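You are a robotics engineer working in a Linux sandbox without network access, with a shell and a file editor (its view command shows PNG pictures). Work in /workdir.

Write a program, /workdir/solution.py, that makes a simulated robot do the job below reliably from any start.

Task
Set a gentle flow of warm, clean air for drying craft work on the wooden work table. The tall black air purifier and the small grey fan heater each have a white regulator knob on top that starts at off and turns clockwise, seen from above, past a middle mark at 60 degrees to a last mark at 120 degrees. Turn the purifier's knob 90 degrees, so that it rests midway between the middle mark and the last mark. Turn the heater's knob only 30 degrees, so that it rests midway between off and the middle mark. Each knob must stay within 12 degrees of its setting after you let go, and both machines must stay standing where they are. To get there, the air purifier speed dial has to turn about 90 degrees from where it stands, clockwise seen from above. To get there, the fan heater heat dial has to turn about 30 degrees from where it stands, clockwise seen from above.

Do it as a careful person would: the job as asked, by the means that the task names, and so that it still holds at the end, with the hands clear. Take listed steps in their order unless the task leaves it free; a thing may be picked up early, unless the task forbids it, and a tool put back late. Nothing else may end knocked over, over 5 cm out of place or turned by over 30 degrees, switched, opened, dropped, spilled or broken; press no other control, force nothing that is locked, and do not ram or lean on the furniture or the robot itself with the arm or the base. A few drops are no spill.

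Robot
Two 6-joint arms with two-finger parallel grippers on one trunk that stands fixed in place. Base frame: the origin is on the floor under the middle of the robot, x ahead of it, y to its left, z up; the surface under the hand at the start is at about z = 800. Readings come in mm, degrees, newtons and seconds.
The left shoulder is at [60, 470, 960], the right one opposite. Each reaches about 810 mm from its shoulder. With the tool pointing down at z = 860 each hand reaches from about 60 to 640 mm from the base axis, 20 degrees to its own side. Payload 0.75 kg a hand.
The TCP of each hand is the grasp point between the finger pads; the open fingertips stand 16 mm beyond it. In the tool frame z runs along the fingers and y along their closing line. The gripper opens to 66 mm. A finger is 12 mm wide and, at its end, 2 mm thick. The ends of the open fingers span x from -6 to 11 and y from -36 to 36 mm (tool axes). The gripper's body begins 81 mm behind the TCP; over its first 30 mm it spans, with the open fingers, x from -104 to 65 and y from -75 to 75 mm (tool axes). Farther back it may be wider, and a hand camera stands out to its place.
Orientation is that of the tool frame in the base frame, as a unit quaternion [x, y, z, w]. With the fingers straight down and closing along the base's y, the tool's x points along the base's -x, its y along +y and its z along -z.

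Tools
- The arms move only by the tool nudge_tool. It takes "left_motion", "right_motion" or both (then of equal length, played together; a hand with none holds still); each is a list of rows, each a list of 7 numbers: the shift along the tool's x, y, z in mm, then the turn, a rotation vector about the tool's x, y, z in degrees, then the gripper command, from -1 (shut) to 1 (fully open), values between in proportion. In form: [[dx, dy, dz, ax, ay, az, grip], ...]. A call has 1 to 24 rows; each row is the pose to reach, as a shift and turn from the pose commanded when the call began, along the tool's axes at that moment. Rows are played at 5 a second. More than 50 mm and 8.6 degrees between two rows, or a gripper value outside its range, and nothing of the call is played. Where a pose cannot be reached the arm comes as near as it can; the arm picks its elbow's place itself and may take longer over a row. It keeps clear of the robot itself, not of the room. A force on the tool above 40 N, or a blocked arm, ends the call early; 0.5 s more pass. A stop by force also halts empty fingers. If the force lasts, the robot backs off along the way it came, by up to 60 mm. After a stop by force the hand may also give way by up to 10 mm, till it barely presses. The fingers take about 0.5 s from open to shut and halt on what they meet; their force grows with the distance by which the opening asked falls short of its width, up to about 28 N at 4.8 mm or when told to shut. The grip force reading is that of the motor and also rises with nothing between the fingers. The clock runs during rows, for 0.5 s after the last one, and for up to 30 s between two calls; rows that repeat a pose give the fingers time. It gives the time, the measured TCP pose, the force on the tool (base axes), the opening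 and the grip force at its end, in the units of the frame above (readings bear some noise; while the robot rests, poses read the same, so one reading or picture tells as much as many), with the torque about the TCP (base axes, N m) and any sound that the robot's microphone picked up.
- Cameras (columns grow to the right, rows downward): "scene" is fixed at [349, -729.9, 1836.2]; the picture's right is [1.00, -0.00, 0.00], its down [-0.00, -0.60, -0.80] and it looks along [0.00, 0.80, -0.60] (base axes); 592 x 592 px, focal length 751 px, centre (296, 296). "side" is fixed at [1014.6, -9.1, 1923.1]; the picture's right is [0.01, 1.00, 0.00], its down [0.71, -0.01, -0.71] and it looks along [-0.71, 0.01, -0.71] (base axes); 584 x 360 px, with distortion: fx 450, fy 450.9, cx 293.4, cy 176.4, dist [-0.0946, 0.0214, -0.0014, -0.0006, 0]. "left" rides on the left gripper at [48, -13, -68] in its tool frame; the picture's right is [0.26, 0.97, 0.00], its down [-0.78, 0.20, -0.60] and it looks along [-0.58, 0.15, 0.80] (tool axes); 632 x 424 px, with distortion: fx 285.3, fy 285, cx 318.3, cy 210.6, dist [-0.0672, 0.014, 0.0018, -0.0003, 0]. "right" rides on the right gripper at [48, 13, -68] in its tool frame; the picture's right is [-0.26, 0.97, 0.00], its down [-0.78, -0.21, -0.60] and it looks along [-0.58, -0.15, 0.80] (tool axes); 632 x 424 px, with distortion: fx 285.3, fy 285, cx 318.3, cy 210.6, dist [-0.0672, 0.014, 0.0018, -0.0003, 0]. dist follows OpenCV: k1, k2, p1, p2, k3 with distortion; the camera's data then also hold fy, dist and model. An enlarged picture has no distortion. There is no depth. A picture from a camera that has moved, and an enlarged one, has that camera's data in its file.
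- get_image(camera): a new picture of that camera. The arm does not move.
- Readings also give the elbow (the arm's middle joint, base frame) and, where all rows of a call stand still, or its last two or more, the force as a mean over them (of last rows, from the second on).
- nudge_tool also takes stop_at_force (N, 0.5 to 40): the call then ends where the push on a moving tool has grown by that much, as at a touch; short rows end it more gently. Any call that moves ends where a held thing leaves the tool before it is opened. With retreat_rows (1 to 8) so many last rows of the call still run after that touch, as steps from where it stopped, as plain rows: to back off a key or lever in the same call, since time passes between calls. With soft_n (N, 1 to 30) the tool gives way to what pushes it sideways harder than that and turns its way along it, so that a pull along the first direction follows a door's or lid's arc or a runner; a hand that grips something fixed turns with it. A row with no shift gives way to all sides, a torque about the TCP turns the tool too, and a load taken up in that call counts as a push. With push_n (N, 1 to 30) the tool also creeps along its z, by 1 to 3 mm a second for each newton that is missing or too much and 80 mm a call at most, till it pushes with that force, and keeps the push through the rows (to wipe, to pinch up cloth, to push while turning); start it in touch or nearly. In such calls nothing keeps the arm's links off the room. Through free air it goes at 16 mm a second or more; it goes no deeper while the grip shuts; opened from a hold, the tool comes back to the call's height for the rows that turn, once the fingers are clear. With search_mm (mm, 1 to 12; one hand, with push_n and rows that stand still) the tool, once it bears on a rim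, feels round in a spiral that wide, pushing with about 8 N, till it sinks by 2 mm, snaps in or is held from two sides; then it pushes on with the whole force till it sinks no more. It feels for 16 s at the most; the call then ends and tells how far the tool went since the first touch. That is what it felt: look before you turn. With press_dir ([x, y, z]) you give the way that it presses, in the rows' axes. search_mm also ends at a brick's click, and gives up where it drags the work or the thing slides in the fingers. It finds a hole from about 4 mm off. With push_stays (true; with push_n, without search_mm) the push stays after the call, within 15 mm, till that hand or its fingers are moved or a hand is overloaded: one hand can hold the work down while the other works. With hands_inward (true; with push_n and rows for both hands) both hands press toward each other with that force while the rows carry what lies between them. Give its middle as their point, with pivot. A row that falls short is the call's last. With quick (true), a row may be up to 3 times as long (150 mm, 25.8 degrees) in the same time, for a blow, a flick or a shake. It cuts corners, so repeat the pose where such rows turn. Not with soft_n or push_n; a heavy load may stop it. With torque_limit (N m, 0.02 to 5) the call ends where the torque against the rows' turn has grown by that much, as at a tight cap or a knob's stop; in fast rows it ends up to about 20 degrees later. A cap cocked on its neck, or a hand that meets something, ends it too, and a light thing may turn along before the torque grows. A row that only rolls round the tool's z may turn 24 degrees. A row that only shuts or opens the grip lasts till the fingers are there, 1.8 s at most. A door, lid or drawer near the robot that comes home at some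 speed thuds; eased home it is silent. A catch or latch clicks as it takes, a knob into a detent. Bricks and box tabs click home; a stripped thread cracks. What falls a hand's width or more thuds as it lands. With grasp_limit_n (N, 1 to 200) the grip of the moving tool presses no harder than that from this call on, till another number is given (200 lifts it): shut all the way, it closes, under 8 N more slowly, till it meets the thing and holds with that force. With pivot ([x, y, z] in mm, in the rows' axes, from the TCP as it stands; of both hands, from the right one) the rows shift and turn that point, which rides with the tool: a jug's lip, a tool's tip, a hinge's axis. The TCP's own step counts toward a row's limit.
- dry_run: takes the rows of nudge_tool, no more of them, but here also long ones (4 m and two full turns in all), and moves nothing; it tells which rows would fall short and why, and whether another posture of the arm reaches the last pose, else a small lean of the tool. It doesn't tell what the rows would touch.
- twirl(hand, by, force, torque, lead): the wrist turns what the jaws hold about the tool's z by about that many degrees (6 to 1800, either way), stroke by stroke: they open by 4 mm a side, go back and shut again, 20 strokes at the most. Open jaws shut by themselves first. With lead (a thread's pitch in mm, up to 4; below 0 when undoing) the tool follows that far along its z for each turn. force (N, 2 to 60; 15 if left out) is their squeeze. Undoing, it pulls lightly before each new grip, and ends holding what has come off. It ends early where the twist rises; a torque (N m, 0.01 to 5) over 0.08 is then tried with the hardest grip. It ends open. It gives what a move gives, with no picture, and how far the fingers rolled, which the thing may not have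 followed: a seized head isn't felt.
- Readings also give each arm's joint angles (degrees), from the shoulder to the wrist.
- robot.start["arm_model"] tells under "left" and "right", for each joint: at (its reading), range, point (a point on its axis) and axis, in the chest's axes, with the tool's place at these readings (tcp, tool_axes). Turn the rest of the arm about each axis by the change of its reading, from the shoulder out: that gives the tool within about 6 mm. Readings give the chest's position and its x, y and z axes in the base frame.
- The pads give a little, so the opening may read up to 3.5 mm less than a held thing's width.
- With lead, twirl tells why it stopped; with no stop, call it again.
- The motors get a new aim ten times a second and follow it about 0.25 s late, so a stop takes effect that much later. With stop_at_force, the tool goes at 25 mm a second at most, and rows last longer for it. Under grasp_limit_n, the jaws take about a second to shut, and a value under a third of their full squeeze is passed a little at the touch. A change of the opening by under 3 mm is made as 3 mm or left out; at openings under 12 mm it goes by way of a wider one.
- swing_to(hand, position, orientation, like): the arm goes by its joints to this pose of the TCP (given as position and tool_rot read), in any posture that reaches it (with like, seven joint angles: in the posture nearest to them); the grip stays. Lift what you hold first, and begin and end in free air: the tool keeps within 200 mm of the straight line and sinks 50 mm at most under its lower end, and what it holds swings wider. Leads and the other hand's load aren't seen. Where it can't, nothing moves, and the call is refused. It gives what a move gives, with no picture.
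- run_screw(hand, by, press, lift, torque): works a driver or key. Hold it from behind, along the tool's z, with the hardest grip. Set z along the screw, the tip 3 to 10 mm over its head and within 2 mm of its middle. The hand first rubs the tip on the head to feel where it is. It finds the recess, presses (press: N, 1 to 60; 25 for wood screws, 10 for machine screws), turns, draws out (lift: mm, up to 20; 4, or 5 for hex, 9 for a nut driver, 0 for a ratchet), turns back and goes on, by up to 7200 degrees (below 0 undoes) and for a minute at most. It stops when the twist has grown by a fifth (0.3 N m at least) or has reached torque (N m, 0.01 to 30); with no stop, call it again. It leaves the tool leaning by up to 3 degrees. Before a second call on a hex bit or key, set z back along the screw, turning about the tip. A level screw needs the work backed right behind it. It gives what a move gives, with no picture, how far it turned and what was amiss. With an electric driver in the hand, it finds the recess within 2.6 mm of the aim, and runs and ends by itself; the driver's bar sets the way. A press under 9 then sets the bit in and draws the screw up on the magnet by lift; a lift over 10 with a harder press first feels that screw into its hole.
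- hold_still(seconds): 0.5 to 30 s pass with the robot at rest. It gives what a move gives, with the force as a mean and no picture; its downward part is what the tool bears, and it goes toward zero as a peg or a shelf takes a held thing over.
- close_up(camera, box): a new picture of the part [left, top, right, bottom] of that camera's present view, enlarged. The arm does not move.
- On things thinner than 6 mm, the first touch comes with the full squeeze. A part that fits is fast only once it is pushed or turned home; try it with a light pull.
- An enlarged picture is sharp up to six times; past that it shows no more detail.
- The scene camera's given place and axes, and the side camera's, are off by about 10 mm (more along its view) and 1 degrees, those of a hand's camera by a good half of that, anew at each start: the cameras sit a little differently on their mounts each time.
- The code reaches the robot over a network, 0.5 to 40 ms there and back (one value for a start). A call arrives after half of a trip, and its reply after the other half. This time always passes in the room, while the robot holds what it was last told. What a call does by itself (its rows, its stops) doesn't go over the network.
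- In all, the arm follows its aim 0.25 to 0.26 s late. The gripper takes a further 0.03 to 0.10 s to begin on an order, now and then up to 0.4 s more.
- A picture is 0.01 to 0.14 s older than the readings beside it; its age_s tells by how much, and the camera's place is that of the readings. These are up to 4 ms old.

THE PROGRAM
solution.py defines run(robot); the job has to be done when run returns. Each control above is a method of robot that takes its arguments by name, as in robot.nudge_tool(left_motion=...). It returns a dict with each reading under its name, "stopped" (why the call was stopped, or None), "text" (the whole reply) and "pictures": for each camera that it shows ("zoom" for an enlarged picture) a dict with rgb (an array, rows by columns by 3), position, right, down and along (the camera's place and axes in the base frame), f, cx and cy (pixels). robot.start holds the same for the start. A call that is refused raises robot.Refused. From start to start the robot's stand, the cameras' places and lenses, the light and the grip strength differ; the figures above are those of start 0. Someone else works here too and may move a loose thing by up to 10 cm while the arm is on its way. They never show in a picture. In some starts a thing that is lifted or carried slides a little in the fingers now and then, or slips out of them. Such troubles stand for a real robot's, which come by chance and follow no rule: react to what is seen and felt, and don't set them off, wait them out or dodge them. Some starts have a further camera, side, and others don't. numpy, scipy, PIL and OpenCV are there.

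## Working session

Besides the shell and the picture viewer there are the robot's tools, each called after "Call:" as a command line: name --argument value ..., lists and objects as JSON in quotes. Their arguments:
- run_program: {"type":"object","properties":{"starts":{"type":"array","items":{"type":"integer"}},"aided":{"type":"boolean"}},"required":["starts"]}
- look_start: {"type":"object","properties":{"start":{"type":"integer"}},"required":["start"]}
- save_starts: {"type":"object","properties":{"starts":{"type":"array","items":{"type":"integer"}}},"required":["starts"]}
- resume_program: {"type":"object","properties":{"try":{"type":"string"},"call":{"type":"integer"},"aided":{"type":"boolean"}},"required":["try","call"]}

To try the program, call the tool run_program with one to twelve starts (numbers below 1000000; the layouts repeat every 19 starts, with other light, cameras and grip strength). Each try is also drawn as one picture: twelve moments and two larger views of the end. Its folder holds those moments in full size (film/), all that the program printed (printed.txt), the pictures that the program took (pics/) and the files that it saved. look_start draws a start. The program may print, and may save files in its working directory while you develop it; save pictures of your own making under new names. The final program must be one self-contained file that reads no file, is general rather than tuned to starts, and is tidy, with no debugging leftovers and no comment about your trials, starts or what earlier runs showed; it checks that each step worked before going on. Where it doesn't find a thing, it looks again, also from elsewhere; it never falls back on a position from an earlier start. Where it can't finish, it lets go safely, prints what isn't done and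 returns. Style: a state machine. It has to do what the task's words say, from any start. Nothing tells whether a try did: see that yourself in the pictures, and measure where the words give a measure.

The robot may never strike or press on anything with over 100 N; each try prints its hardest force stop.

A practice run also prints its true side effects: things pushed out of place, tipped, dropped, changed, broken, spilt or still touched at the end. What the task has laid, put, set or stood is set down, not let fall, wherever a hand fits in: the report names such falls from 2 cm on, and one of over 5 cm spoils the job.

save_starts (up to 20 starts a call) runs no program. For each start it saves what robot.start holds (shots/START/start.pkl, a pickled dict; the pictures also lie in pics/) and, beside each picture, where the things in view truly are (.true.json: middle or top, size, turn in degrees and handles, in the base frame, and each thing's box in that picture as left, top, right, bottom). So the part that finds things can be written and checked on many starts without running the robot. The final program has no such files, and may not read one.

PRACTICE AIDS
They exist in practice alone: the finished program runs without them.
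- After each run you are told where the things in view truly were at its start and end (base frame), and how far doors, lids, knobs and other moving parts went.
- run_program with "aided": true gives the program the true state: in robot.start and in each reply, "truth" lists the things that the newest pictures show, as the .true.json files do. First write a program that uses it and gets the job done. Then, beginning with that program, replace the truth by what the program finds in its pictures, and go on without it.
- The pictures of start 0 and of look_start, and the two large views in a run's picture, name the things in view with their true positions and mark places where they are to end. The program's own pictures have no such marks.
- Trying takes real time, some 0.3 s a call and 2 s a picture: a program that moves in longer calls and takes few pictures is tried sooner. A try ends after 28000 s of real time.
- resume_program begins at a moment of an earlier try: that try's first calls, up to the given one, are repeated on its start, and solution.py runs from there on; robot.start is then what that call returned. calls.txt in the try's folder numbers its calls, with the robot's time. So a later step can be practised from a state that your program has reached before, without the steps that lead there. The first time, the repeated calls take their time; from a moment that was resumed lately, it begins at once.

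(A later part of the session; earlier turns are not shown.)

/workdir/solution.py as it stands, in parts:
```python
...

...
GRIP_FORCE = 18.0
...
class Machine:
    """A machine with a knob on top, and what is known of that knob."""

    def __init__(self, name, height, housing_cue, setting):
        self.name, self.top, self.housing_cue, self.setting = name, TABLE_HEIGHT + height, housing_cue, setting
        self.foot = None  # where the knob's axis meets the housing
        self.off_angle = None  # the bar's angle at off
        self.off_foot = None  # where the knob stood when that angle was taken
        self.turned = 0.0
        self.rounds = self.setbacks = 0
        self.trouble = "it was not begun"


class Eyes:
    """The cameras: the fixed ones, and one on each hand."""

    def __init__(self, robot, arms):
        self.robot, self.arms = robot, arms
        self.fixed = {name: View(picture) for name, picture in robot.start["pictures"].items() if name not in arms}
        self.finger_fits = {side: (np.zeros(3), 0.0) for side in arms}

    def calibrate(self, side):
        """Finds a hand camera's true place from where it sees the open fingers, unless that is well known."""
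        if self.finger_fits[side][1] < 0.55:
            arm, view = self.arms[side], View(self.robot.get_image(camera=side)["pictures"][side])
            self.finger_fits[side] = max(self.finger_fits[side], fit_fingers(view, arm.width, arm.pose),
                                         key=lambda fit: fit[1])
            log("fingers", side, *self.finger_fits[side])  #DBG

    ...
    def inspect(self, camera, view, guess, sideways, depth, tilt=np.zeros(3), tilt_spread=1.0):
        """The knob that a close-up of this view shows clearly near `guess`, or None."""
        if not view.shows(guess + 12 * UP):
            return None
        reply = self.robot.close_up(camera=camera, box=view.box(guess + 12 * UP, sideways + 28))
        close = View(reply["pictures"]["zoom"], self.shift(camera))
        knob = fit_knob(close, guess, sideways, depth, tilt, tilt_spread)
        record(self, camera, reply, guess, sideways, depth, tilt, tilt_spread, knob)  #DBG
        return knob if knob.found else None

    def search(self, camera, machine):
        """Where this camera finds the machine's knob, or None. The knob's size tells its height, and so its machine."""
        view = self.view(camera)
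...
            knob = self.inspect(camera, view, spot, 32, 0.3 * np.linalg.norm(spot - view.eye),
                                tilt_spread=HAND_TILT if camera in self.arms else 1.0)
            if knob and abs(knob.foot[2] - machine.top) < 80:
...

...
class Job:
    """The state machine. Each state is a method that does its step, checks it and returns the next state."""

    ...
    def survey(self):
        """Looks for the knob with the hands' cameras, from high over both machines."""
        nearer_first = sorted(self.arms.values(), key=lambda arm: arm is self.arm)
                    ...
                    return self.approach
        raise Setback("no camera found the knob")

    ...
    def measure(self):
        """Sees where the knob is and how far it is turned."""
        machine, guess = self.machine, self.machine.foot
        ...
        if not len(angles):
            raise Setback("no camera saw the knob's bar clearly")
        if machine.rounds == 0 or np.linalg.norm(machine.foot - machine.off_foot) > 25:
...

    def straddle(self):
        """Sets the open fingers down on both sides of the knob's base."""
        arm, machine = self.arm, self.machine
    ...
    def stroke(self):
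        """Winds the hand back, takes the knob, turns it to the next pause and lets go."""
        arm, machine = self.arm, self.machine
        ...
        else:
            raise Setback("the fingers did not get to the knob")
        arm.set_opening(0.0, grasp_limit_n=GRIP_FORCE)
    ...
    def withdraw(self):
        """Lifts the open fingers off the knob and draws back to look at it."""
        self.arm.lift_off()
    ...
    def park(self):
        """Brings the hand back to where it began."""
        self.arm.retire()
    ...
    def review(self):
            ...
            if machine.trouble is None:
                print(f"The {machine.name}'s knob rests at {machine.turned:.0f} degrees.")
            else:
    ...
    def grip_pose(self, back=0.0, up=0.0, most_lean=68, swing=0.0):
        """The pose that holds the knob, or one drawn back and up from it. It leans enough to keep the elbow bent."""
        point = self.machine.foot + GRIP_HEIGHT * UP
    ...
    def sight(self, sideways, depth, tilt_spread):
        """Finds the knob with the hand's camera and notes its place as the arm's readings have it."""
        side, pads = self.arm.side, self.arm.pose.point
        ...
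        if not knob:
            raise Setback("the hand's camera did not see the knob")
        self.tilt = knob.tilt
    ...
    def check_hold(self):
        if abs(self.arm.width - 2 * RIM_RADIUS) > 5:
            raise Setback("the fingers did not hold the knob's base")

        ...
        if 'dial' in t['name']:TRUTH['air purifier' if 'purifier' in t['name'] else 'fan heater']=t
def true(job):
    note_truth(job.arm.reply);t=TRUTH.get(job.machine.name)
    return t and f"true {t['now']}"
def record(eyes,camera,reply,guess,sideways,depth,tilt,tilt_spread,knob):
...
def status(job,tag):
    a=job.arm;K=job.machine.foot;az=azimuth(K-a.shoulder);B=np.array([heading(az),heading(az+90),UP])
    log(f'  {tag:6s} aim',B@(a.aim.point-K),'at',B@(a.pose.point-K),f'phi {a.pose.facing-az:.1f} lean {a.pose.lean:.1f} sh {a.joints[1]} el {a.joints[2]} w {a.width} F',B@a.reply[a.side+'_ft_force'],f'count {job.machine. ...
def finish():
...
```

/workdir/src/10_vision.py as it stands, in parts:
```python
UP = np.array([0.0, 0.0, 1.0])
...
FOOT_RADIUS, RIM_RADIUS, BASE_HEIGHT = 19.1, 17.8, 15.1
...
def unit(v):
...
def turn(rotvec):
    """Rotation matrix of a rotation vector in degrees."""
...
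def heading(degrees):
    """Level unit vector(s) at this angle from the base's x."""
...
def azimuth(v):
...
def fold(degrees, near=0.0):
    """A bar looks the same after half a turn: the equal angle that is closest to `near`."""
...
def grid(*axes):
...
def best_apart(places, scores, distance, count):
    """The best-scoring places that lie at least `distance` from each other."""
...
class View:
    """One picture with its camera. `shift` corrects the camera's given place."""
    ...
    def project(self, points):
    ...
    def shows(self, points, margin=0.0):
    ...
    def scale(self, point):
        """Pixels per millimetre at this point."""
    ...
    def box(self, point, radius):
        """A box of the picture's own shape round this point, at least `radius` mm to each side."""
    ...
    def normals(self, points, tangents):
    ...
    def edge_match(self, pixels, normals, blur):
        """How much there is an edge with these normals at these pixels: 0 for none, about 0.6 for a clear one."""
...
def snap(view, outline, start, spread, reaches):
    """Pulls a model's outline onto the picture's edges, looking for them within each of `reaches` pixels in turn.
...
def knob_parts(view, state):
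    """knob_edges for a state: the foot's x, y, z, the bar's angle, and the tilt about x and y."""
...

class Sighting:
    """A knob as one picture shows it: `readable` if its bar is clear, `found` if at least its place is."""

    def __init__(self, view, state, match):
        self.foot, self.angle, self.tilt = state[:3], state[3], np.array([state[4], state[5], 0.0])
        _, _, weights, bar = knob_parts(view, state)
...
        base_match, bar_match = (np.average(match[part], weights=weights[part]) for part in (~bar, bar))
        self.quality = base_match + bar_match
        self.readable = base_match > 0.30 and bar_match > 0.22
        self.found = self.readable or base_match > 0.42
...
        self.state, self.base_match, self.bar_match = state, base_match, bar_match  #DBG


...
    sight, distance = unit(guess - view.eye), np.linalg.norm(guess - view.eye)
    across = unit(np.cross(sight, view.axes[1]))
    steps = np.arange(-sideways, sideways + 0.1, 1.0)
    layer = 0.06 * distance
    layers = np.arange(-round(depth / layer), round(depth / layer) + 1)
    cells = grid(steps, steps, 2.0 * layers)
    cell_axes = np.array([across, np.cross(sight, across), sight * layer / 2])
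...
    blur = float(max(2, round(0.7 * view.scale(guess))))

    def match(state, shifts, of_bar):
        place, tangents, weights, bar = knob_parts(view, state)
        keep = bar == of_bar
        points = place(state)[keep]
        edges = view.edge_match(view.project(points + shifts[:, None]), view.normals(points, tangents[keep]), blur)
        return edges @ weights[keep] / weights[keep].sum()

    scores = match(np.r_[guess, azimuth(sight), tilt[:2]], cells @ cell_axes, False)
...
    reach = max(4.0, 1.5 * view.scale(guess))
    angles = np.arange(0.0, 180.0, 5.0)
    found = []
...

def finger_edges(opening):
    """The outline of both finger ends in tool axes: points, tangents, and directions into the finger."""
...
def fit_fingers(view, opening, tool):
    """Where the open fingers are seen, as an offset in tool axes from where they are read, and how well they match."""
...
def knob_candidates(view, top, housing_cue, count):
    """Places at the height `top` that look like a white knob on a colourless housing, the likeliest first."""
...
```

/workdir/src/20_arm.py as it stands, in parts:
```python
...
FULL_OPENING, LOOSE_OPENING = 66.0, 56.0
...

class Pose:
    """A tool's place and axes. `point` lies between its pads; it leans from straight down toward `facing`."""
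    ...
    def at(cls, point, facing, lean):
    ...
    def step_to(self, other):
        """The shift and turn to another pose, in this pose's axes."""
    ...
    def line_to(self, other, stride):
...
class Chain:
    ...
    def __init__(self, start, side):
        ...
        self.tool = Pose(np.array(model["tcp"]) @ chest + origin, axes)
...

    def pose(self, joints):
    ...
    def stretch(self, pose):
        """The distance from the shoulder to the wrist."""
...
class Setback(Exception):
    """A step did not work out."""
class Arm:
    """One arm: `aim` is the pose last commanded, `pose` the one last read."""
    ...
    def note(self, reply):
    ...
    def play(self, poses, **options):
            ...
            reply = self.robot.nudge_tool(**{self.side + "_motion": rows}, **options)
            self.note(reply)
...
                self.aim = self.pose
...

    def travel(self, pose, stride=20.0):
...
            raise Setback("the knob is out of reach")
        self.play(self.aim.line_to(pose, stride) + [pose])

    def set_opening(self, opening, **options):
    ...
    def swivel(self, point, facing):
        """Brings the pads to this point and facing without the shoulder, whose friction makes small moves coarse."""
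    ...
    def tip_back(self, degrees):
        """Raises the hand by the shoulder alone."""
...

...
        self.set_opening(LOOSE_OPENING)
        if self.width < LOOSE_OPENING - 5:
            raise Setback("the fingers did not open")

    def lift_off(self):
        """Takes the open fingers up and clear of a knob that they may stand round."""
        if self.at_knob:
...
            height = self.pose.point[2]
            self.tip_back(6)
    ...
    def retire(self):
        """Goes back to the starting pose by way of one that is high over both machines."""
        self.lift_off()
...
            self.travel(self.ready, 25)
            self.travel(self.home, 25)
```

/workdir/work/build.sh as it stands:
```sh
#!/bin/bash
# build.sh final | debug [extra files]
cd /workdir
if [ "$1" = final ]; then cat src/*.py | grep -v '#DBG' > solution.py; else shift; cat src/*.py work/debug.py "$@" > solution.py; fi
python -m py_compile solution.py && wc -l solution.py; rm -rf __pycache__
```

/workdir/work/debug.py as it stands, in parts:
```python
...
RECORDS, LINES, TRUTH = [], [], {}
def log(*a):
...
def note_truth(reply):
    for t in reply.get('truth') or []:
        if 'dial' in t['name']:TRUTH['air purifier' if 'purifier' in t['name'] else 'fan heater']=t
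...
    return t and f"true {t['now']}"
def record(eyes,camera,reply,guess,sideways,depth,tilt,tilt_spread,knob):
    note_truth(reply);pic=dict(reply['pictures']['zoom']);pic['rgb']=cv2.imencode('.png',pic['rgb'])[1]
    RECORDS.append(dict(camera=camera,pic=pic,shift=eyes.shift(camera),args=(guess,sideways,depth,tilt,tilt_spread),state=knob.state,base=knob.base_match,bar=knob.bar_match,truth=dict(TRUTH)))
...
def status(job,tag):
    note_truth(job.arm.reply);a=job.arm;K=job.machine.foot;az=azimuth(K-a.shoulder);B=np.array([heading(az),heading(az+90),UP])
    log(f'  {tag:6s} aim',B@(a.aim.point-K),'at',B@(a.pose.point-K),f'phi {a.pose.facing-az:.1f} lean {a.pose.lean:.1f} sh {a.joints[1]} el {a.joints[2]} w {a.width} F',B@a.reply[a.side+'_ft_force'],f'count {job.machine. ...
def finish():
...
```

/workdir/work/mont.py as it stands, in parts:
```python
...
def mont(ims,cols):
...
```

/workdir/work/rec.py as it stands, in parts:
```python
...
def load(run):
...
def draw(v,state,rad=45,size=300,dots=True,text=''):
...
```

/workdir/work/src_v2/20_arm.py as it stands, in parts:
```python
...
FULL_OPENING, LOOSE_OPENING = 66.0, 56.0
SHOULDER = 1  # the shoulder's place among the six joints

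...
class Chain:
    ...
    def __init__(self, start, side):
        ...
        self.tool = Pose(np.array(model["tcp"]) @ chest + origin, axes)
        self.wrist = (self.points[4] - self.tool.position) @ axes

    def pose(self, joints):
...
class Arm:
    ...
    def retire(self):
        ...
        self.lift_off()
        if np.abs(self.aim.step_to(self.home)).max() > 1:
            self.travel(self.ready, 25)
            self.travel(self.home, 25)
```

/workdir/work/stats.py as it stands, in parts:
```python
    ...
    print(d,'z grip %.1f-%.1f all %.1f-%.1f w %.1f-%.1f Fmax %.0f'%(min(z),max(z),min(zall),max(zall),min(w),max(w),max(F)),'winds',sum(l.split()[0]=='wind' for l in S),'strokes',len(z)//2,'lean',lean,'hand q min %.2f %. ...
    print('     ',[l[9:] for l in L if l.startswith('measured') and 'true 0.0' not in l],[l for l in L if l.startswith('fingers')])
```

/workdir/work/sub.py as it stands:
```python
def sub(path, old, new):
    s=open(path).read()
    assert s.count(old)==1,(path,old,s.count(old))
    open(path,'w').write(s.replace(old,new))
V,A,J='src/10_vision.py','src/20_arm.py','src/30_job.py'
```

```bash
cd /workdir && cp -r src work/src_v2 && python - <<'E'
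exec(open('work/sub.py').read())
s=open(V).read()
a,b=s.index('class Sighting:'),s.index('def finger_edges')
s=s[:a]+'''class Sighting:
    """A knob as one picture shows it: `readable` if its bar is clear, `found` if at least its place is."""

    def __init__(self, view, state, match):
        self.foot, self.angle, self.tilt = state[:3], state[3], np.array([state[4], state[5], 0.0])
        _, _, weights, bar = knob_parts(view, state)
        to_eye = unit(view.eye - self.foot) @ turn(self.tilt)
        match = match * (to_eye[2] > 0.1)  # seen edge-on, the model would fit any straight lines
        base_match, bar_match = (np.average(match[part], weights=weights[part]) for part in (~bar, bar))
        self.quality = base_match + bar_match
        self.readable = base_match > 0.30 and bar_match > 0.22
        self.found = self.readable or base_match > 0.42
        # How far the angle may be trusted: least for a bar that is seen broadside from low down.
        self.weight = min(to_eye[2] / (1 - (to_eye @ heading(self.angle)) ** 2), 1.2)
        self.state, self.base_match, self.bar_match = state, base_match, bar_match  #DBG


def fit_knob(view, guess, tilt, sideways, depth, rise):
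    """The best fit of the knob near `guess`, sought so many mm across and along the line of sight, and in height."""
    sight, distance = unit(guess - view.eye), np.linalg.norm(guess - view.eye)
    across = unit(np.cross(sight, view.axes[1]))
    steps = np.arange(-sideways, sideways + 0.1, 1.0)
    layer = 0.06 * distance
    layers = np.arange(-round(depth / layer), round(depth / layer) + 1)
    cells = grid(steps, steps, 2.0 * layers)
    cell_axes = np.array([across, np.cross(sight, across), sight * layer / 2])
    cells = cells[np.abs(cells @ cell_axes[:, 2]) < rise]
    blur = float(max(2, round(0.7 * view.scale(guess))))

    def match(state, shifts, of_bar):
        place, tangents, weights, bar = knob_parts(view, state)
        keep = bar == of_bar
        points = place(state)[keep]
        edges = view.edge_match(view.project(points + shifts[:, None]), view.normals(points, tangents[keep]), blur)
        return edges @ weights[keep] / weights[keep].sum()

    scores = match(np.r_[guess, azimuth(sight), tilt[:2]], cells @ cell_axes, False)
    spread = np.array([200.0, 200.0, 200.0, 100.0, 2.0, 2.0])
    reach = max(4.0, 1.5 * view.scale(guess))
    angles = np.arange(0.0, 180.0, 5.0)
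    found = []
    for cell in best_apart(cells, scores, 4.5, 6):
        foot = guess + cell @ cell_axes
        bars = np.array([match(np.r_[foot, angle, tilt[:2]], np.zeros((1, 3)), True)[0] for angle in angles])
        peaks = np.flatnonzero((bars >= np.roll(bars, 1)) & (bars >= np.roll(bars, -1)))
        for angle in angles[peaks[np.argsort(-bars[peaks])[:2]]]:
            fit = snap(view, lambda state: knob_parts(view, state)[:3], np.r_[foot, angle, tilt[:2]], spread,
                       (reach, reach, 4, 4, 3, 2, 2))
            found.append(Sighting(view, *fit))
    return max(found, key=lambda sighting: sighting.quality)


'''+s[b:]
open(V,'w').write(s)

sub(A,'''            self.note(reply)
            self.aim = self.pose if reply["stopped"] else batch[-1]
            if reply["stopped"]:
                raise Setback(reply["stopped"])

    def travel(self, pose, stride=20.0):
        self.play(self.aim.line_to(pose, stride) + [pose])
        if np.linalg.norm(self.pose.point - pose.point) > 35:
            raise Setback("the hand did not get where it was sent")
''','''            self.note(reply)
            astray = "out of reach" in reply["text"] or np.linalg.norm(self.pose.point - batch[-1].point) > 55
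            if reply["stopped"] or astray:
                self.aim = self.pose
                raise Setback(reply["stopped"] or "the hand did not get where it was sent")
            self.aim = batch[-1]

    def travel(self, pose, stride=20.0):
        if self.chain.stretch(pose) > self.chain.length - 3:
            raise Setback("the knob is out of reach")
        self.play(self.aim.line_to(pose, stride) + [pose])
''')
sub(A,'''        self.wrist = (self.points[4] - self.tool.position) @ axes
''','''        self.wrist = (self.points[WRIST] - self.tool.position) @ axes
        self.length = np.linalg.norm(self.points[[SHOULDER, WRIST]] - self.points[ELBOW], axis=1).sum()
''')
sub(A,'''SHOULDER = 1  # the shoulder's place among the six joints''','''SHOULDER, ELBOW, WRIST = 1, 2, 4  # their places among the six joints''')
sub(A,'''        if np.abs(self.aim.step_to(self.home)).max() > 1:
''','''        if self.aim is not self.home:
''')
E
cat > src/30_job.py <<'E'


TABLE_HEIGHT = 800.0
GRIP_HEIGHT = 14.5  # of the pads' middle over the housing: their lower half holds the knob's base
GRIP_FORCE = 18.0
LEANS, STRETCHES = (50, 58, 63, 68), (545, 584, 584, 597)  # how far the arm may stretch at each lean of the hand
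PAUSES = np.arange(0.0, 121.0, 20.0)  # where to regrip: on a mark, or well beyond the pull of its detent
TOLERANCE = 5.0
COUNT_WEIGHT = 0.6  # of the count of the hand's strokes, against a camera's reading
ROUNDS = 6  # times that the hand may set to work on one knob
SETBACKS = 7  # times that the work on one knob may be broken off and begun again


def agreed(votes):
    """Of (value, weight) pairs, those that agree best: their mean, and their weight together."""
    values, weights = np.transpose(list(votes))
    close = np.abs(values[:, None] - values) < 8
    best = close[np.argmax(close @ weights)]
    return np.average(values[best], weights=weights[best]), weights[best].sum()


class Machine:
    """A machine with a knob on top, and what is known of that knob."""

    def __init__(self, name, height, housing_cue, setting):
        self.name, self.top, self.housing_cue, self.setting = name, TABLE_HEIGHT + height, housing_cue, setting
        self.foot = None  # where the knob's axis meets the housing
        self.off_angle = None  # the bar's angle at off
        self.off_foot = None  # where the knob stood when that angle was taken
        self.turned = 0.0
        self.count(0.0)
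        self.rounds = self.setbacks = 0
        self.trouble = "it did not come to rest there"

    def count(self, degrees):
        """Notes a turn by the hand, which voids the cameras' readings so far."""
        self.turned += degrees
        self.votes = {"count": (self.turned, COUNT_WEIGHT)}
        self.confirmed = False

    def take_zero(self, sightings):
        """Ties the bar's present angle to the count, for the machine as it now stands."""
        if not sightings:
            raise Setback("no camera saw the knob's bar clearly")
        best = max(sightings.values(), key=lambda knob: knob.weight)
        angle, _ = agreed((fold(knob.angle, best.angle), knob.weight) for knob in sightings.values())
        self.off_angle, self.off_foot = angle + self.turned, self.foot
        self.count(0.0)

    def read(self, sightings):
        """Weighs the newest reading from each viewpoint against the others and the count."""
        for viewpoint, knob in sightings.items():
            self.votes[viewpoint] = (fold(self.off_angle - knob.angle, 60), knob.weight)
        self.turned, weight = agreed(self.votes.values())
        self.confirmed = weight > COUNT_WEIGHT
        log("measured", self.name, {k: (round(float(v), 1), round(float(w), 2)) for k, (v, w) in self.votes.items()}, self.turned, self.confirmed, true(self))  #DBG

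    def at_setting(self):
        return abs(self.turned - self.setting) <= TOLERANCE

    def done(self):
        return self.confirmed and self.at_setting()

    def tries_left(self):
        return self.rounds < ROUNDS and self.setbacks <= SETBACKS


class Eyes:
    """The cameras: the fixed ones, and one on each hand."""

    def __init__(self, robot, arms):
        self.robot, self.arms = robot, arms
        self.fixed = {name: View(picture) for name, picture in robot.start["pictures"].items() if name not in arms}
        self.finger_fits = {side: (np.zeros(3), 0.0) for side in arms}

    def calibrate(self, side):
        """Finds a hand camera's true place from where it sees the open fingers, unless that is well known."""
        if self.finger_fits[side][1] < 0.55:
            arm, view = self.arms[side], View(self.robot.get_image(camera=side)["pictures"][side])
            self.finger_fits[side] = max(self.finger_fits[side], fit_fingers(view, arm.width, arm.pose),
                                         key=lambda fit: fit[1])
            log("fingers", side, *self.finger_fits[side])  #DBG

    def shift(self, camera):
        return -self.arms[camera].pose.axes @ self.finger_fits[camera][0] if camera in self.arms else 0.0

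    def view(self, camera):
        return View(self.robot.get_image(camera=camera)["pictures"][camera], self.shift(camera))

    def inspect(self, camera, view, guess, sideways, depth, rise=np.inf, tilt=np.zeros(3)):
        """The knob that a close-up of this view shows clearly near `guess`, or None."""
        if not view.shows(guess + 12 * UP):
            return None
        reply = self.robot.close_up(camera=camera, box=view.box(guess + 12 * UP, sideways + 28))
        knob = fit_knob(View(reply["pictures"]["zoom"], self.shift(camera)), guess, tilt, sideways, depth, rise)
        record(self, camera, reply, guess, sideways, depth, tilt, rise, knob)  #DBG
        return knob if knob.found else None

    def search(self, camera, machine):
        """Where this camera finds the machine's knob, or None. The knob's size tells its height, and so its machine."""
        view = self.view(camera)
        for spot in knob_candidates(view, machine.top, machine.housing_cue, 6):
            knob = self.inspect(camera, view, spot, 32, 0.3 * np.linalg.norm(spot - view.eye))
            if knob and abs(knob.foot[2] - machine.top) < 80:
                # A fixed camera errs most along its view, a hand's camera in its tilt.
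                slide = knob.foot - view.eye if camera in self.fixed else UP
                return knob.foot + slide * (machine.top - knob.foot[2]) / slide[2]
        return None

    def fixed_sightings(self, foot):
        """The knob as each fixed camera sees it that has a clear view of its bar."""
        knobs = {name: self.inspect(name, view, foot, 35, 0) for name, view in self.fixed.items()}
        return {name: knob for name, knob in knobs.items() if knob and knob.readable}


class Job:
    """The state machine. Each state is a method that does its step, checks it and returns the next state."""

    def __init__(self, robot):
        self.failures = (Setback, robot.Refused)
        self.arms = {side: Arm(robot, side) for side in ("left", "right")}
        self.eyes = Eyes(robot, self.arms)
        self.machines = [Machine("air purifier", 393.0, black_housing, 90.0),
                         Machine("fan heater", 223.0, black_handle, 30.0)]
        self.waiting = list(self.machines)
        self.machine = self.arm = None
        self.tilt = np.zeros(3)  # of the knob as the hand's camera sees it, and so the error in the hand's reading
        self.swing = 0.0  # how far to the side the hand stands to look at the knob

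    def run(self):
        state = self.next_knob
        while state:
            try:
                log("==", state.__name__)  #DBG
                state = state()
            except self.failures as failure:
                log("SETBACK", failure)  #DBG
                self.machine.trouble = str(failure)
                self.machine.setbacks += 1
                state = self.recover

    # The states

    def next_knob(self):
        """Takes up the next machine."""
        if not self.waiting:
            return self.review
        self.machine = self.waiting.pop(0)
        return self.find

    def find(self):
        """Looks for the knob with the fixed cameras. After three setbacks the hands' cameras get a turn."""
        if self.machine.setbacks != 3:
            for camera in self.eyes.fixed:
                foot = self.eyes.search(camera, self.machine)
                if foot is not None:
                    self.machine.foot = foot
                    return self.approach
        return self.survey

    def survey(self):
        """Looks for the knob with the hands' cameras, from high over both machines."""
        idle_first = sorted(self.arms.values(), key=lambda arm: arm is self.arm)
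        for inward in (40, 15, 60):
            for arm in idle_first:
                self.raise_hand(arm)
                facing = -(inward + 2 * self.machine.setbacks) * np.sign(arm.shoulder[1])
                arm.travel(Pose.at(arm.shoulder + 270 * heading(facing) + 340 * UP, facing, 35))
                foot = self.eyes.search(arm.side, self.machine)
                arm.retire()
                if foot is not None:
                    self.machine.foot = foot
                    return self.approach
        raise Setback("no camera found the knob")

    def approach(self):
        """Brings the nearer hand to where it sees the knob; after each setback it looks from another side."""
        self.arm = min(self.arms.values(), key=lambda arm: np.linalg.norm(self.machine.foot - arm.shoulder))
        self.swing = (0, -12, 12, -24)[self.machine.setbacks % 4] * np.sign(self.arm.shoulder[1])
        self.tilt = np.zeros(3)
        self.raise_hand(self.arm)
        self.stand_off()
        return self.measure

    def measure(self):
        """Sees where the knob is and how far it is turned."""
        machine, guess = self.machine, self.machine.foot
        self.eyes.calibrate(self.arm.side)
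        knob = self.sight(45)
        if np.linalg.norm(machine.foot - guess) > 20:
            self.stand_off()
            knob = self.sight(15)
        sightings = self.eyes.fixed_sightings(machine.foot)
        if knob.readable:
            sightings[self.arm.side, self.swing] = knob
        if machine.rounds == 0 or np.linalg.norm(machine.foot - machine.off_foot) > 25:
            machine.take_zero(sightings)
        machine.read(sightings)
        return self.straddle if machine.tries_left() and not machine.at_setting() else self.park

    def straddle(self):
        """Sets the open fingers down on both sides of the knob's base."""
        arm = self.arm
        arm.at_knob = True
        arm.travel(self.grip_pose(back=32, up=22), 10)
        self.sight(12)
        lag = arm.pose.point - arm.aim.point
        grip = self.grip_pose()
        arm.travel(Pose(grip.position - lag, grip.axes), 5)
        arm.tip_back(0.7)  # leaves the shoulder at rest in the middle of its friction
        status(self, "in")  #DBG
        self.machine.rounds += 1
        return self.stroke

    def stroke(self):
        """Winds the hand back, takes the knob, turns it to the next pause and lets go."""
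        arm, machine = self.arm, self.machine
        way = np.sign(machine.setting - machine.turned)
        ahead = PAUSES[((PAUSES - machine.turned) * way > 6) & ((machine.setting - PAUSES) * way > 0)]
        goal = min([*ahead, machine.setting], key=lambda angle: abs(angle - machine.turned))
        sweep = goal - machine.turned
        grip = self.grip_pose()
        for near_enough in (2.0, 2.0, 2.5, 3.0, 3.5, 4.0):
            arm.swivel(grip.point, grip.facing + sweep / 2)
            status(self, "wind")  #DBG
            if np.linalg.norm(arm.pose.point - grip.point) < near_enough:
                break
        else:
            raise Setback("the fingers did not get to the knob")
        machine.count(0.0)
        arm.set_opening(0.0, grasp_limit_n=GRIP_FORCE)
        status(self, "shut")  #DBG
        self.check_hold()
        facing = arm.pose.facing
        try:
            arm.swivel(arm.pose.point, facing - sweep)
        finally:
            machine.count(facing - arm.pose.facing)
        status(self, "turn")  #DBG
        self.check_hold()
        arm.let_go()
        return self.withdraw if goal == machine.setting else self.stroke

    def withdraw(self):
        """Lifts the open fingers off the knob and draws back to look at it."""
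        self.arm.lift_off()
        status(self, "lifted")  #DBG
        self.stand_off()
        return self.measure

    def park(self):
        """Brings the hand back to where it began."""
        self.arm.retire()
        return self.next_knob

    def recover(self):
        """Lets go, gets the hands clear and begins with the knob again while tries remain."""
        for arm in self.arms.values():
            for _ in range(4):
                try:
                    arm.retire()
                    break
                except self.failures:
                    continue
        return self.find if self.machine.tries_left() else self.next_knob

    def review(self):
        """Reads both knobs once more with the hands away."""
        for machine in self.machines:
            if machine.off_angle is not None and machine.setbacks <= SETBACKS:
                self.machine = machine
                machine.read(self.eyes.fixed_sightings(machine.foot))
                if machine.tries_left() and not machine.done():
                    raise Setback("the cameras did not see it at its setting")
        return self.report

    def report(self):
        """Tells the outcome."""
        for machine in self.machines:
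            if machine.done():
                print(f"The {machine.name}'s knob rests at {machine.turned:.0f} degrees.")
            else:
                print(f"Not done: the {machine.name}'s knob should rest at {machine.setting:.0f} degrees and is at",
                      f"about {machine.turned:.0f}; {machine.trouble}.")
        for arm in self.arms.values():
            if arm.aim is not arm.home:
                print(f"Not done: the {arm.side} hand is not back where it began.")
        return None

    # Steps that several states share

    def raise_hand(self, arm):
        self.eyes.calibrate(arm.side)
        arm.opening = LOOSE_OPENING
        arm.travel(arm.ready, 30)
        self.eyes.calibrate(arm.side)

    def grip_pose(self, back=0.0, up=0.0, most_lean=LEANS[-1], swing=0.0):
        """The pose that holds the knob, or one drawn back and up from it. It leans enough to keep the elbow bent."""
        point = self.machine.foot + GRIP_HEIGHT * UP
        facing = azimuth(point - self.arm.shoulder)
        for lean in range(30, most_lean + 1):
            if self.arm.chain.stretch(Pose.at(point, facing, lean)) < np.interp(lean, LEANS, STRETCHES):
                break
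        return Pose.at(point - back * heading(facing + swing) + up * UP, facing + swing, lean)

    def stand_off(self):
        """Goes to the pose for looking at the knob. It comes from behind, as the arm sags when it draws back."""
        for back, up in ((155, 90), (120, 72)):
            self.arm.travel(self.grip_pose(back, up, 55, self.swing))
        status(self, "off")  #DBG

    def sight(self, within):
        """Finds the knob with the hand's camera and notes its place as the arm's readings have it."""
        side, pads = self.arm.side, self.arm.pose.point
        guess = pads + turn(self.tilt) @ (self.machine.foot - pads)
        knob = self.eyes.inspect(side, self.eyes.view(side), guess, within, within, 35, self.tilt)
        if not knob or np.linalg.norm(knob.foot - guess) > 1.8 * within:
            raise Setback("the hand's camera did not see the knob")
        self.tilt = knob.tilt
        self.machine.foot = pads + (knob.foot - pads) @ turn(knob.tilt)
        return knob

    def check_hold(self):
        if abs(self.arm.width - 2 * RIM_RADIUS) > 5:
            raise Setback("the fingers did not hold the knob's base")


def run(robot):
    Job(robot).run()
    finish()  #DBG
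E
python - <<'E'
exec(open('work/sub.py').read())
sub(A,'''    def lift_off(self):
''','''    def let_go(self):
        self.set_opening(LOOSE_OPENING)
        if self.width < LOOSE_OPENING - 5:
            raise Setback("the fingers did not open")

    def lift_off(self):
''')
sub(A,'''            if self.width < LOOSE_OPENING - 5:
                self.set_opening(LOOSE_OPENING)
''','''            if min(self.opening, self.width) < LOOSE_OPENING - 5:
                self.let_go()
''')
sub('work/debug.py','''def true(job):
    note_truth(job.arm.reply);t=TRUTH.get(job.machine.name)
''','''def true(machine):
    t=TRUTH.get(machine.name)
''')
sub('work/debug.py',"    a=job.arm;K","    note_truth(job.arm.reply);a=job.arm;K")
sub('work/debug.py',"true(job),","true(job.machine),")
E
sed -n '/^class Arm/,$p' src/20_arm.py
cat > work/t18.py <<'E'
exec(open('work/rec.py').read())
runs=sorted(d[5:-12] for d in glob.glob('runs/01[234]_*/records.pkl'))
n=0
for run in runs:
    for i,r in enumerate(load(run)):
        g,sw,dp,tl,_=r['args'];hand=r['camera'] in('left','right')
        k=fit_knob(view(r),g,tl,sw,dp,35 if hand and sw!=32 else np.inf)
        oldfound=r['base']>.42 or(r['base']>.3 and r['bar']>.22);n+=1
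        near=min(r['truth'].values(),key=lambda t:np.linalg.norm(k.foot-t['pivot']));err=np.linalg.norm(k.foot-near['pivot'])
        da=fold(-k.angle-near['now'])
        if oldfound!=k.found or(k.found and(np.linalg.norm(k.foot-r['state'][:3])>4 or abs(fold(k.angle-r['state'][3]))>2.5 or err>60)) or (k.readable and abs(da)>6):
            print(run,i,r['camera'],sw,'old',r['state'],'%.2f %.2f'%(r['base'],r['bar']),'new',k.state,'%.2f %.2f'%(k.base_match,k.bar_match),k.found,'err %.0f da %.1f w %.2f'%(err,da,k.weight),flush=True)
print(n)
E
time python work/t18.py
```

```text
class Arm:
    """One arm: `aim` is the pose last commanded, `pose` the one last read."""

    def __init__(self, robot, side):
        self.robot, self.side, self.chain = robot, side, Chain(robot.start, side)
        self.shoulder = self.chain.points[SHOULDER]
        self.note(robot.start)
        self.home = self.aim = self.pose
        self.ready = Pose.at(self.home.point + 120 * UP, self.home.facing, 30)
        self.opening = FULL_OPENING
        self.at_knob = False

    def note(self, reply):
        self.pose = Pose(np.array(reply[self.side + "_position"], float),
                         Rotation.from_quat(reply[self.side + "_tool_rot"]).as_matrix())
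        self.joints = np.array(reply[self.side + "_joint angles"])[self.chain.moving]
        self.width = reply[self.side + "_grip_width"]
        self.reply = reply  #DBG

    def play(self, poses, **options):
        grip = 2 * self.opening / FULL_OPENING - 1
        for first in range(0, len(poses), 24):
            batch = poses[first:first + 24]
            rows = [[*self.aim.step_to(pose).tolist(), grip] for pose in batch]
            reply = self.robot.nudge_tool(**{self.side + "_motion": rows}, **options)
            self.note(reply)
            astray = "out of reach" in reply["text"] or np.linalg.norm(self.pose.point - batch[-1].point) > 55
            if reply["stopped"] or astray:
                self.aim = self.pose
                raise Setback(reply["stopped"] or "the hand did not get where it was sent")
            self.aim = batch[-1]

    def travel(self, pose, stride=20.0):
        if self.chain.stretch(pose) > self.chain.length - 3:
            raise Setback("the knob is out of reach")
        self.play(self.aim.line_to(pose, stride) + [pose])

    def set_opening(self, opening, **options):
        self.opening = opening
        self.play([self.aim] * 3, **options)

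    def bend(self, changes):
        """Plays these changes of the joints, each counted from the present aim."""
        aimed = self.chain.joints(self.aim, self.joints)
        poses = [self.aim]
        for change in changes:
            poses += poses[-1].line_to(self.chain.pose(aimed + change), 15.0)
        self.play(poses[1:] + poses[-1:])

    def swivel(self, point, facing):
        """Brings the pads to this point and facing without the shoulder, whose friction makes small moves coarse."""
        present = self.chain.joints(self.pose, self.joints)
        count = int(abs(facing - self.pose.facing) / 2.5) + 1
        way = np.linspace(np.r_[self.pose.point, self.pose.facing], np.r_[point, facing], count + 1)[1:]
        self.bend([self.chain.joints_from_elbow(stop[:3], stop[3], present) - present for stop in way])

    def tip_back(self, degrees):
        """Raises the hand by the shoulder alone."""
        self.bend([-degrees * np.eye(6)[SHOULDER]])

    def let_go(self):
        self.set_opening(LOOSE_OPENING)
        if self.width < LOOSE_OPENING - 5:
            raise Setback("the fingers did not open")

    def lift_off(self):
        """Takes the open fingers up and clear of a knob that they may stand round."""
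        if self.at_knob:
            if min(self.opening, self.width) < LOOSE_OPENING - 5:
                self.let_go()
            height = self.pose.point[2]
            self.tip_back(6)
            if self.pose.point[2] < height + 15:
                raise Setback("the hand did not come clear of the knob")
            self.at_knob = False

    def retire(self):
        """Goes back to the starting pose by way of one that is high over both machines."""
        self.lift_off()
        if self.aim is not self.home:
            self.travel(self.ready, 25)
            self.travel(self.home, 25)
013_start1001 8 left 45 old [ 648.1  202.4 1190.6   84.5   -0.6   -2.2] 0.52 0.43 new [ 648.2  202.3 1189.7   78.6   -0.     0.5] 0.53 0.36 True err 4 da 9.6 w 0.46
013_start1001 11 right 45 old [ 624.3 -167.8 1021.1   -1.7    0.9    1.1] 0.59 0.52 new [ 601.5 -194.2 1018.2    2.3   -1.    -0.2] 0.22 0.12 False err 35 da -2.3 w 1.20
013_start1011 9 right 12 old [ 620.2 -160.7 1027.     2.9   -1.1   -0.7] 0.54 0.31 new [ 620.9 -160.5 1026.7    0.3   -1.9   -1.6] 0.57 0.33 True err 6 da -0.3 w 1.20
014_start11 21 right 45 old [ 414.6 -150.8 1035.3    7.1    3.6   -1.8] 0.61 0.55 new [ 414.3 -151.3 1035.3    7.3    2.2   -1.2] 0.61 0.54 True err 16 da -7.3 w 0.87
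014_start11 24 right 12 old [ 413.9 -154.6 1030.7    7.5    1.5   -0.2] 0.57 0.42 new [ 413.9 -154.6 1030.7    7.5    1.5   -0.2] 0.57 0.42 True err 11 da -7.5 w 1.20
014_start11 25 right 45 old [ 412.4 -152.  1035.4  152.6    5.2   -4.3] 0.59 0.55 new [ 412.3 -152.  1034.8  154.3    3.4   -2.3] 0.58 0.54 True err 16 da -7.1 w 0.61
014_start12 3 side 35 old [ 508.   194.  1191.   175.1   -0.9   -0.2] 0.64 0.25 new [ 506.9  192.5 1192.6   -6.    -2.1   -0.2] 0.64 0.27 True err 10 da 6.0 w 0.78
014_start12 10 left 45 old [ 453.9  222.6 1250.4   83.1    0.4   12.3] 0.47 0.29 new [ 497.7  203.7 1190.8   88.9    0.5   -0.5] 0.41 0.28 True err 5 da 0.8 w 0.50
014_start15 1 left 32 old [ 837.6 -795.7 1156.6  147.6    1.4   11.3] 0.34 0.34 new [ 896.2 -898.1 1143.2   84.7   -0.2    1.4] 0.16 0.23 False err 793 da -84.7 w 0.36
014_start15 9 left 45 old [ 650.   202.6 1189.6   97.1   -0.9    0.4] 0.45 0.43 new [ 649.5  202.6 1189.7   97.5   -1.     1. ] 0.44 0.43 True err 4 da -7.4 w 0.40
014_start15 11 left 45 old [ 660.2  199.7 1184.2   77.8   -3.     2.4] 0.51 0.44 new [ 660.6  199.7 1184.1   80.6   -2.8    2.3] 0.51 0.46 True err 14 da 5.1 w 0.36
014_start15 12 left 12 old [ 652.1  201.  1191.5  111.    -1.     2.4] 0.49 0.44 new [ 652.1  201.  1191.5  111.    -1.     2.4] 0.49 0.44 True err 3 da -25.3 w 0.24
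014_start15 13 left 45 old [ 663.9  199.1 1183.    89.    -3.8    0.4] 0.51 0.46 new [ 662.3  199.5 1183.3   91.2   -3.2    1.9] 0.51 0.45 True err 16 da 8.2 w 0.38
014_start20 6 left 45 old [ 659.2  196.3 1197.9   92.2   -4.3   -7.8] 0.46 0.49 new [ 650.2  199.1 1200.3   96.6   -0.7   -1.3] 0.43 0.48 True err 7 da -6.2 w 0.44
014_start23 10 left 45 old [ 660.1  197.  1185.5   82.5   -0.3    0.3] 0.51 0.49 new [ 660.   197.1 1185.5   82.9    0.1    0.2] 0.51 0.49 True err 13 da 9.7 w 0.43
014_start3 5 left 32 old [ 563.5 -716.3 1188.6   96.3    3.3    9.7] 0.37 0.34 new [ 627.9 -817.6 1160.8   69.3    0.6    1.4] 0.14 0.38 False err 685 da -69.3 w 0.26
014_start3 8 left 32 old [ 474.9  208.1 1166.1   65.2    0.5   -1.4] 0.30 0.31 new [ 474.8  208.  1166.    64.4    0.5   -0.5] 0.30 0.31 False err 38 da -64.4 w 0.47
014_start3 12 left 45 old [ 492.6  206.4 1181.    94.    -2.     2.9] 0.50 0.34 new [ 511.3  198.4 1167.7   70.6   -4.9    4.9] 0.50 0.34 True err 28 da 21.1 w 0.46
014_start5 1 left 32 old [ 457.3  209.5 1189.3   58.6   -1.8   -3.8] 0.36 0.20 new [ 457.2  209.5 1188.    59.3   -0.5   -0.7] 0.35 0.22 True err 13 da -59.3 w 0.43
014_start5 12 left 32 old [ 453.6  221.7 1187.5   20.5    4.5    0.2] 0.38 0.25 new [ 454.3  220.7 1187.4   20.8    2.8   -0.4] 0.39 0.23 True err 22 da -20.8 w 0.45
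014_start6 6 left 45 old [ 520.7  187.7 1183.9   78.8   -2.1    6.3] 0.47 0.32 new [ 516.7  189.2 1188.3   64.6   -1.5    0.2] 0.48 0.29 True err 20 da 25.2 w 0.50
014_start6 7 left 15 old [ 516.   189.8 1185.5   77.6   -3.     7.8] 0.40 0.26 new [ 516.6  189.8 1185.3   78.3   -2.8    7.3] 0.41 0.26 True err 21 da 11.5 w 0.42
014_start6 17 scene 35 old [ 491.   197.7 1188.8   89.2   -0.3   -0.4] 0.63 0.16 new [ 492.5  196.8 1190.8   86.4    0.4   -1.7] 0.62 0.19 True err 9 da 3.4 w 0.85
441
real	4m0.381s
user	4m9.093s
sys	0m28.798s
```

```bash
cd /workdir && cat > work/t19.py <<'E'
exec(open('work/rec.py').read())
a=[];b=[];c=[]
for run,i in(('014_start3',12),('014_start6',6),('014_start15',13),('014_start23',10),('014_start15',12)):
    R=load(run);r=R[i];v=view(r);g,sw,dp,tl,_=r['args']
    k=fit_knob(v,g,tl,sw,dp,35)
    t=r['truth']['air purifier'];sight=unit(k.foot-v.eye);foot=k.foot+sight*((g-k.foot)@sight)
    best=max((Sighting(v,*snap(v,lambda s:knob_parts(v,s)[:3],np.r_[foot+d,-t['now'],tl[:2]],np.array([200,200,200,100,2,2.]),(4,4,3,2,2))) for d in grid((0,),(-1,0,1),(-1,0,1))),key=lambda s:s.quality)
    print(run,g,k.state,'%.2f %.2f'%(k.base_match,k.bar_match),best.state,'%.2f %.2f'%(best.base_match,best.bar_match),t['now'])
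    a.append(draw(v,k.state,32));b.append(draw(v,best.state,32));c.append(draw(v,best.state,32,dots=False))
cv2.imwrite('work/a.png',mont(a+b+c,5))
E
python work/t19.py
```

```text
014_start3 [ 492.8  203.6 1182.1] [ 511.3  198.4 1167.7   70.6   -4.9    4.9] 0.50 0.34 [ 507.1  200.  1170.7  -96.2   -5.     4.6] 0.49 0.43 88.3
014_start6 [ 498.4  198.9 1198.4] [ 516.7  189.2 1188.3   64.6   -1.5    0.2] 0.48 0.29 [ 511.2  191.  1191.7 -100.    -1.6    0.6] 0.47 0.39 90.2
014_start15 [ 649.7  200.  1187.4] [ 662.3  199.5 1183.3   91.2   -3.2    1.9] 0.51 0.45 [ 663.1  199.3 1183.1  -90.4   -3.4    1.4] 0.51 0.46 80.6
014_start23 [ 651.3  204.6 1193.4] [ 660.   197.1 1185.5   82.9    0.1    0.2] 0.51 0.49 [ 659.9  197.1 1185.6  -97.     0.1    0.3] 0.51 0.49 87.4
014_start15 [ 662.6  202.6 1187.8] [ 652.1  201.  1191.5  111.    -1.     2.4] 0.49 0.44 [ 657.7  197.9 1190.3  -94.4   -1.8    2.4] 0.31 0.37 94.3
```

View /workdir/work/a.png

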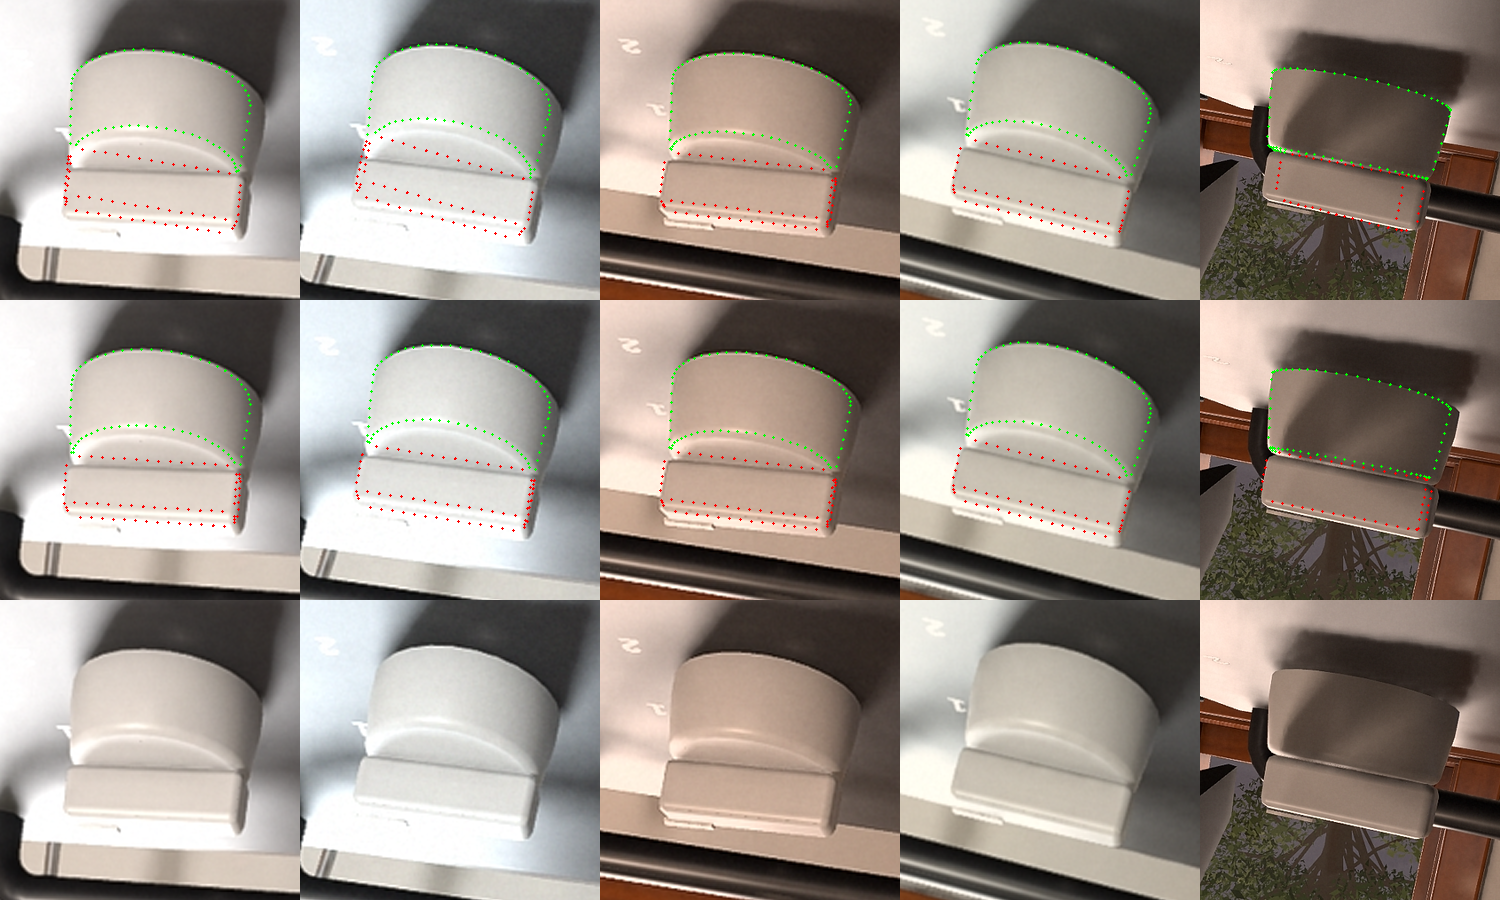

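```bash
cd /workdir && python - <<'E'
exec(open('work/sub.py').read())
sub(J,'machine.off_foot) > 25','machine.off_foot) > 40')
E
python work/mkscen.py "{3:{'nofixed':1},15:{'nofixed':1},32:{'nofixed':1},6:{'noside':1,'shift':(60,-75,0)},20:{'noside':1,'shift':(95,0,0)},8:{'noside':1,'over':-14},23:{'noside':1,'break':4},12:{'break':3},11:{'noside':1,'high':(0,0,10)},29:{'noside':1,'high':(0,0,-9)},34:{'noside':1,'over':16}}" && work/build.sh debug work/scen.py
```

```text
912 solution.py
```

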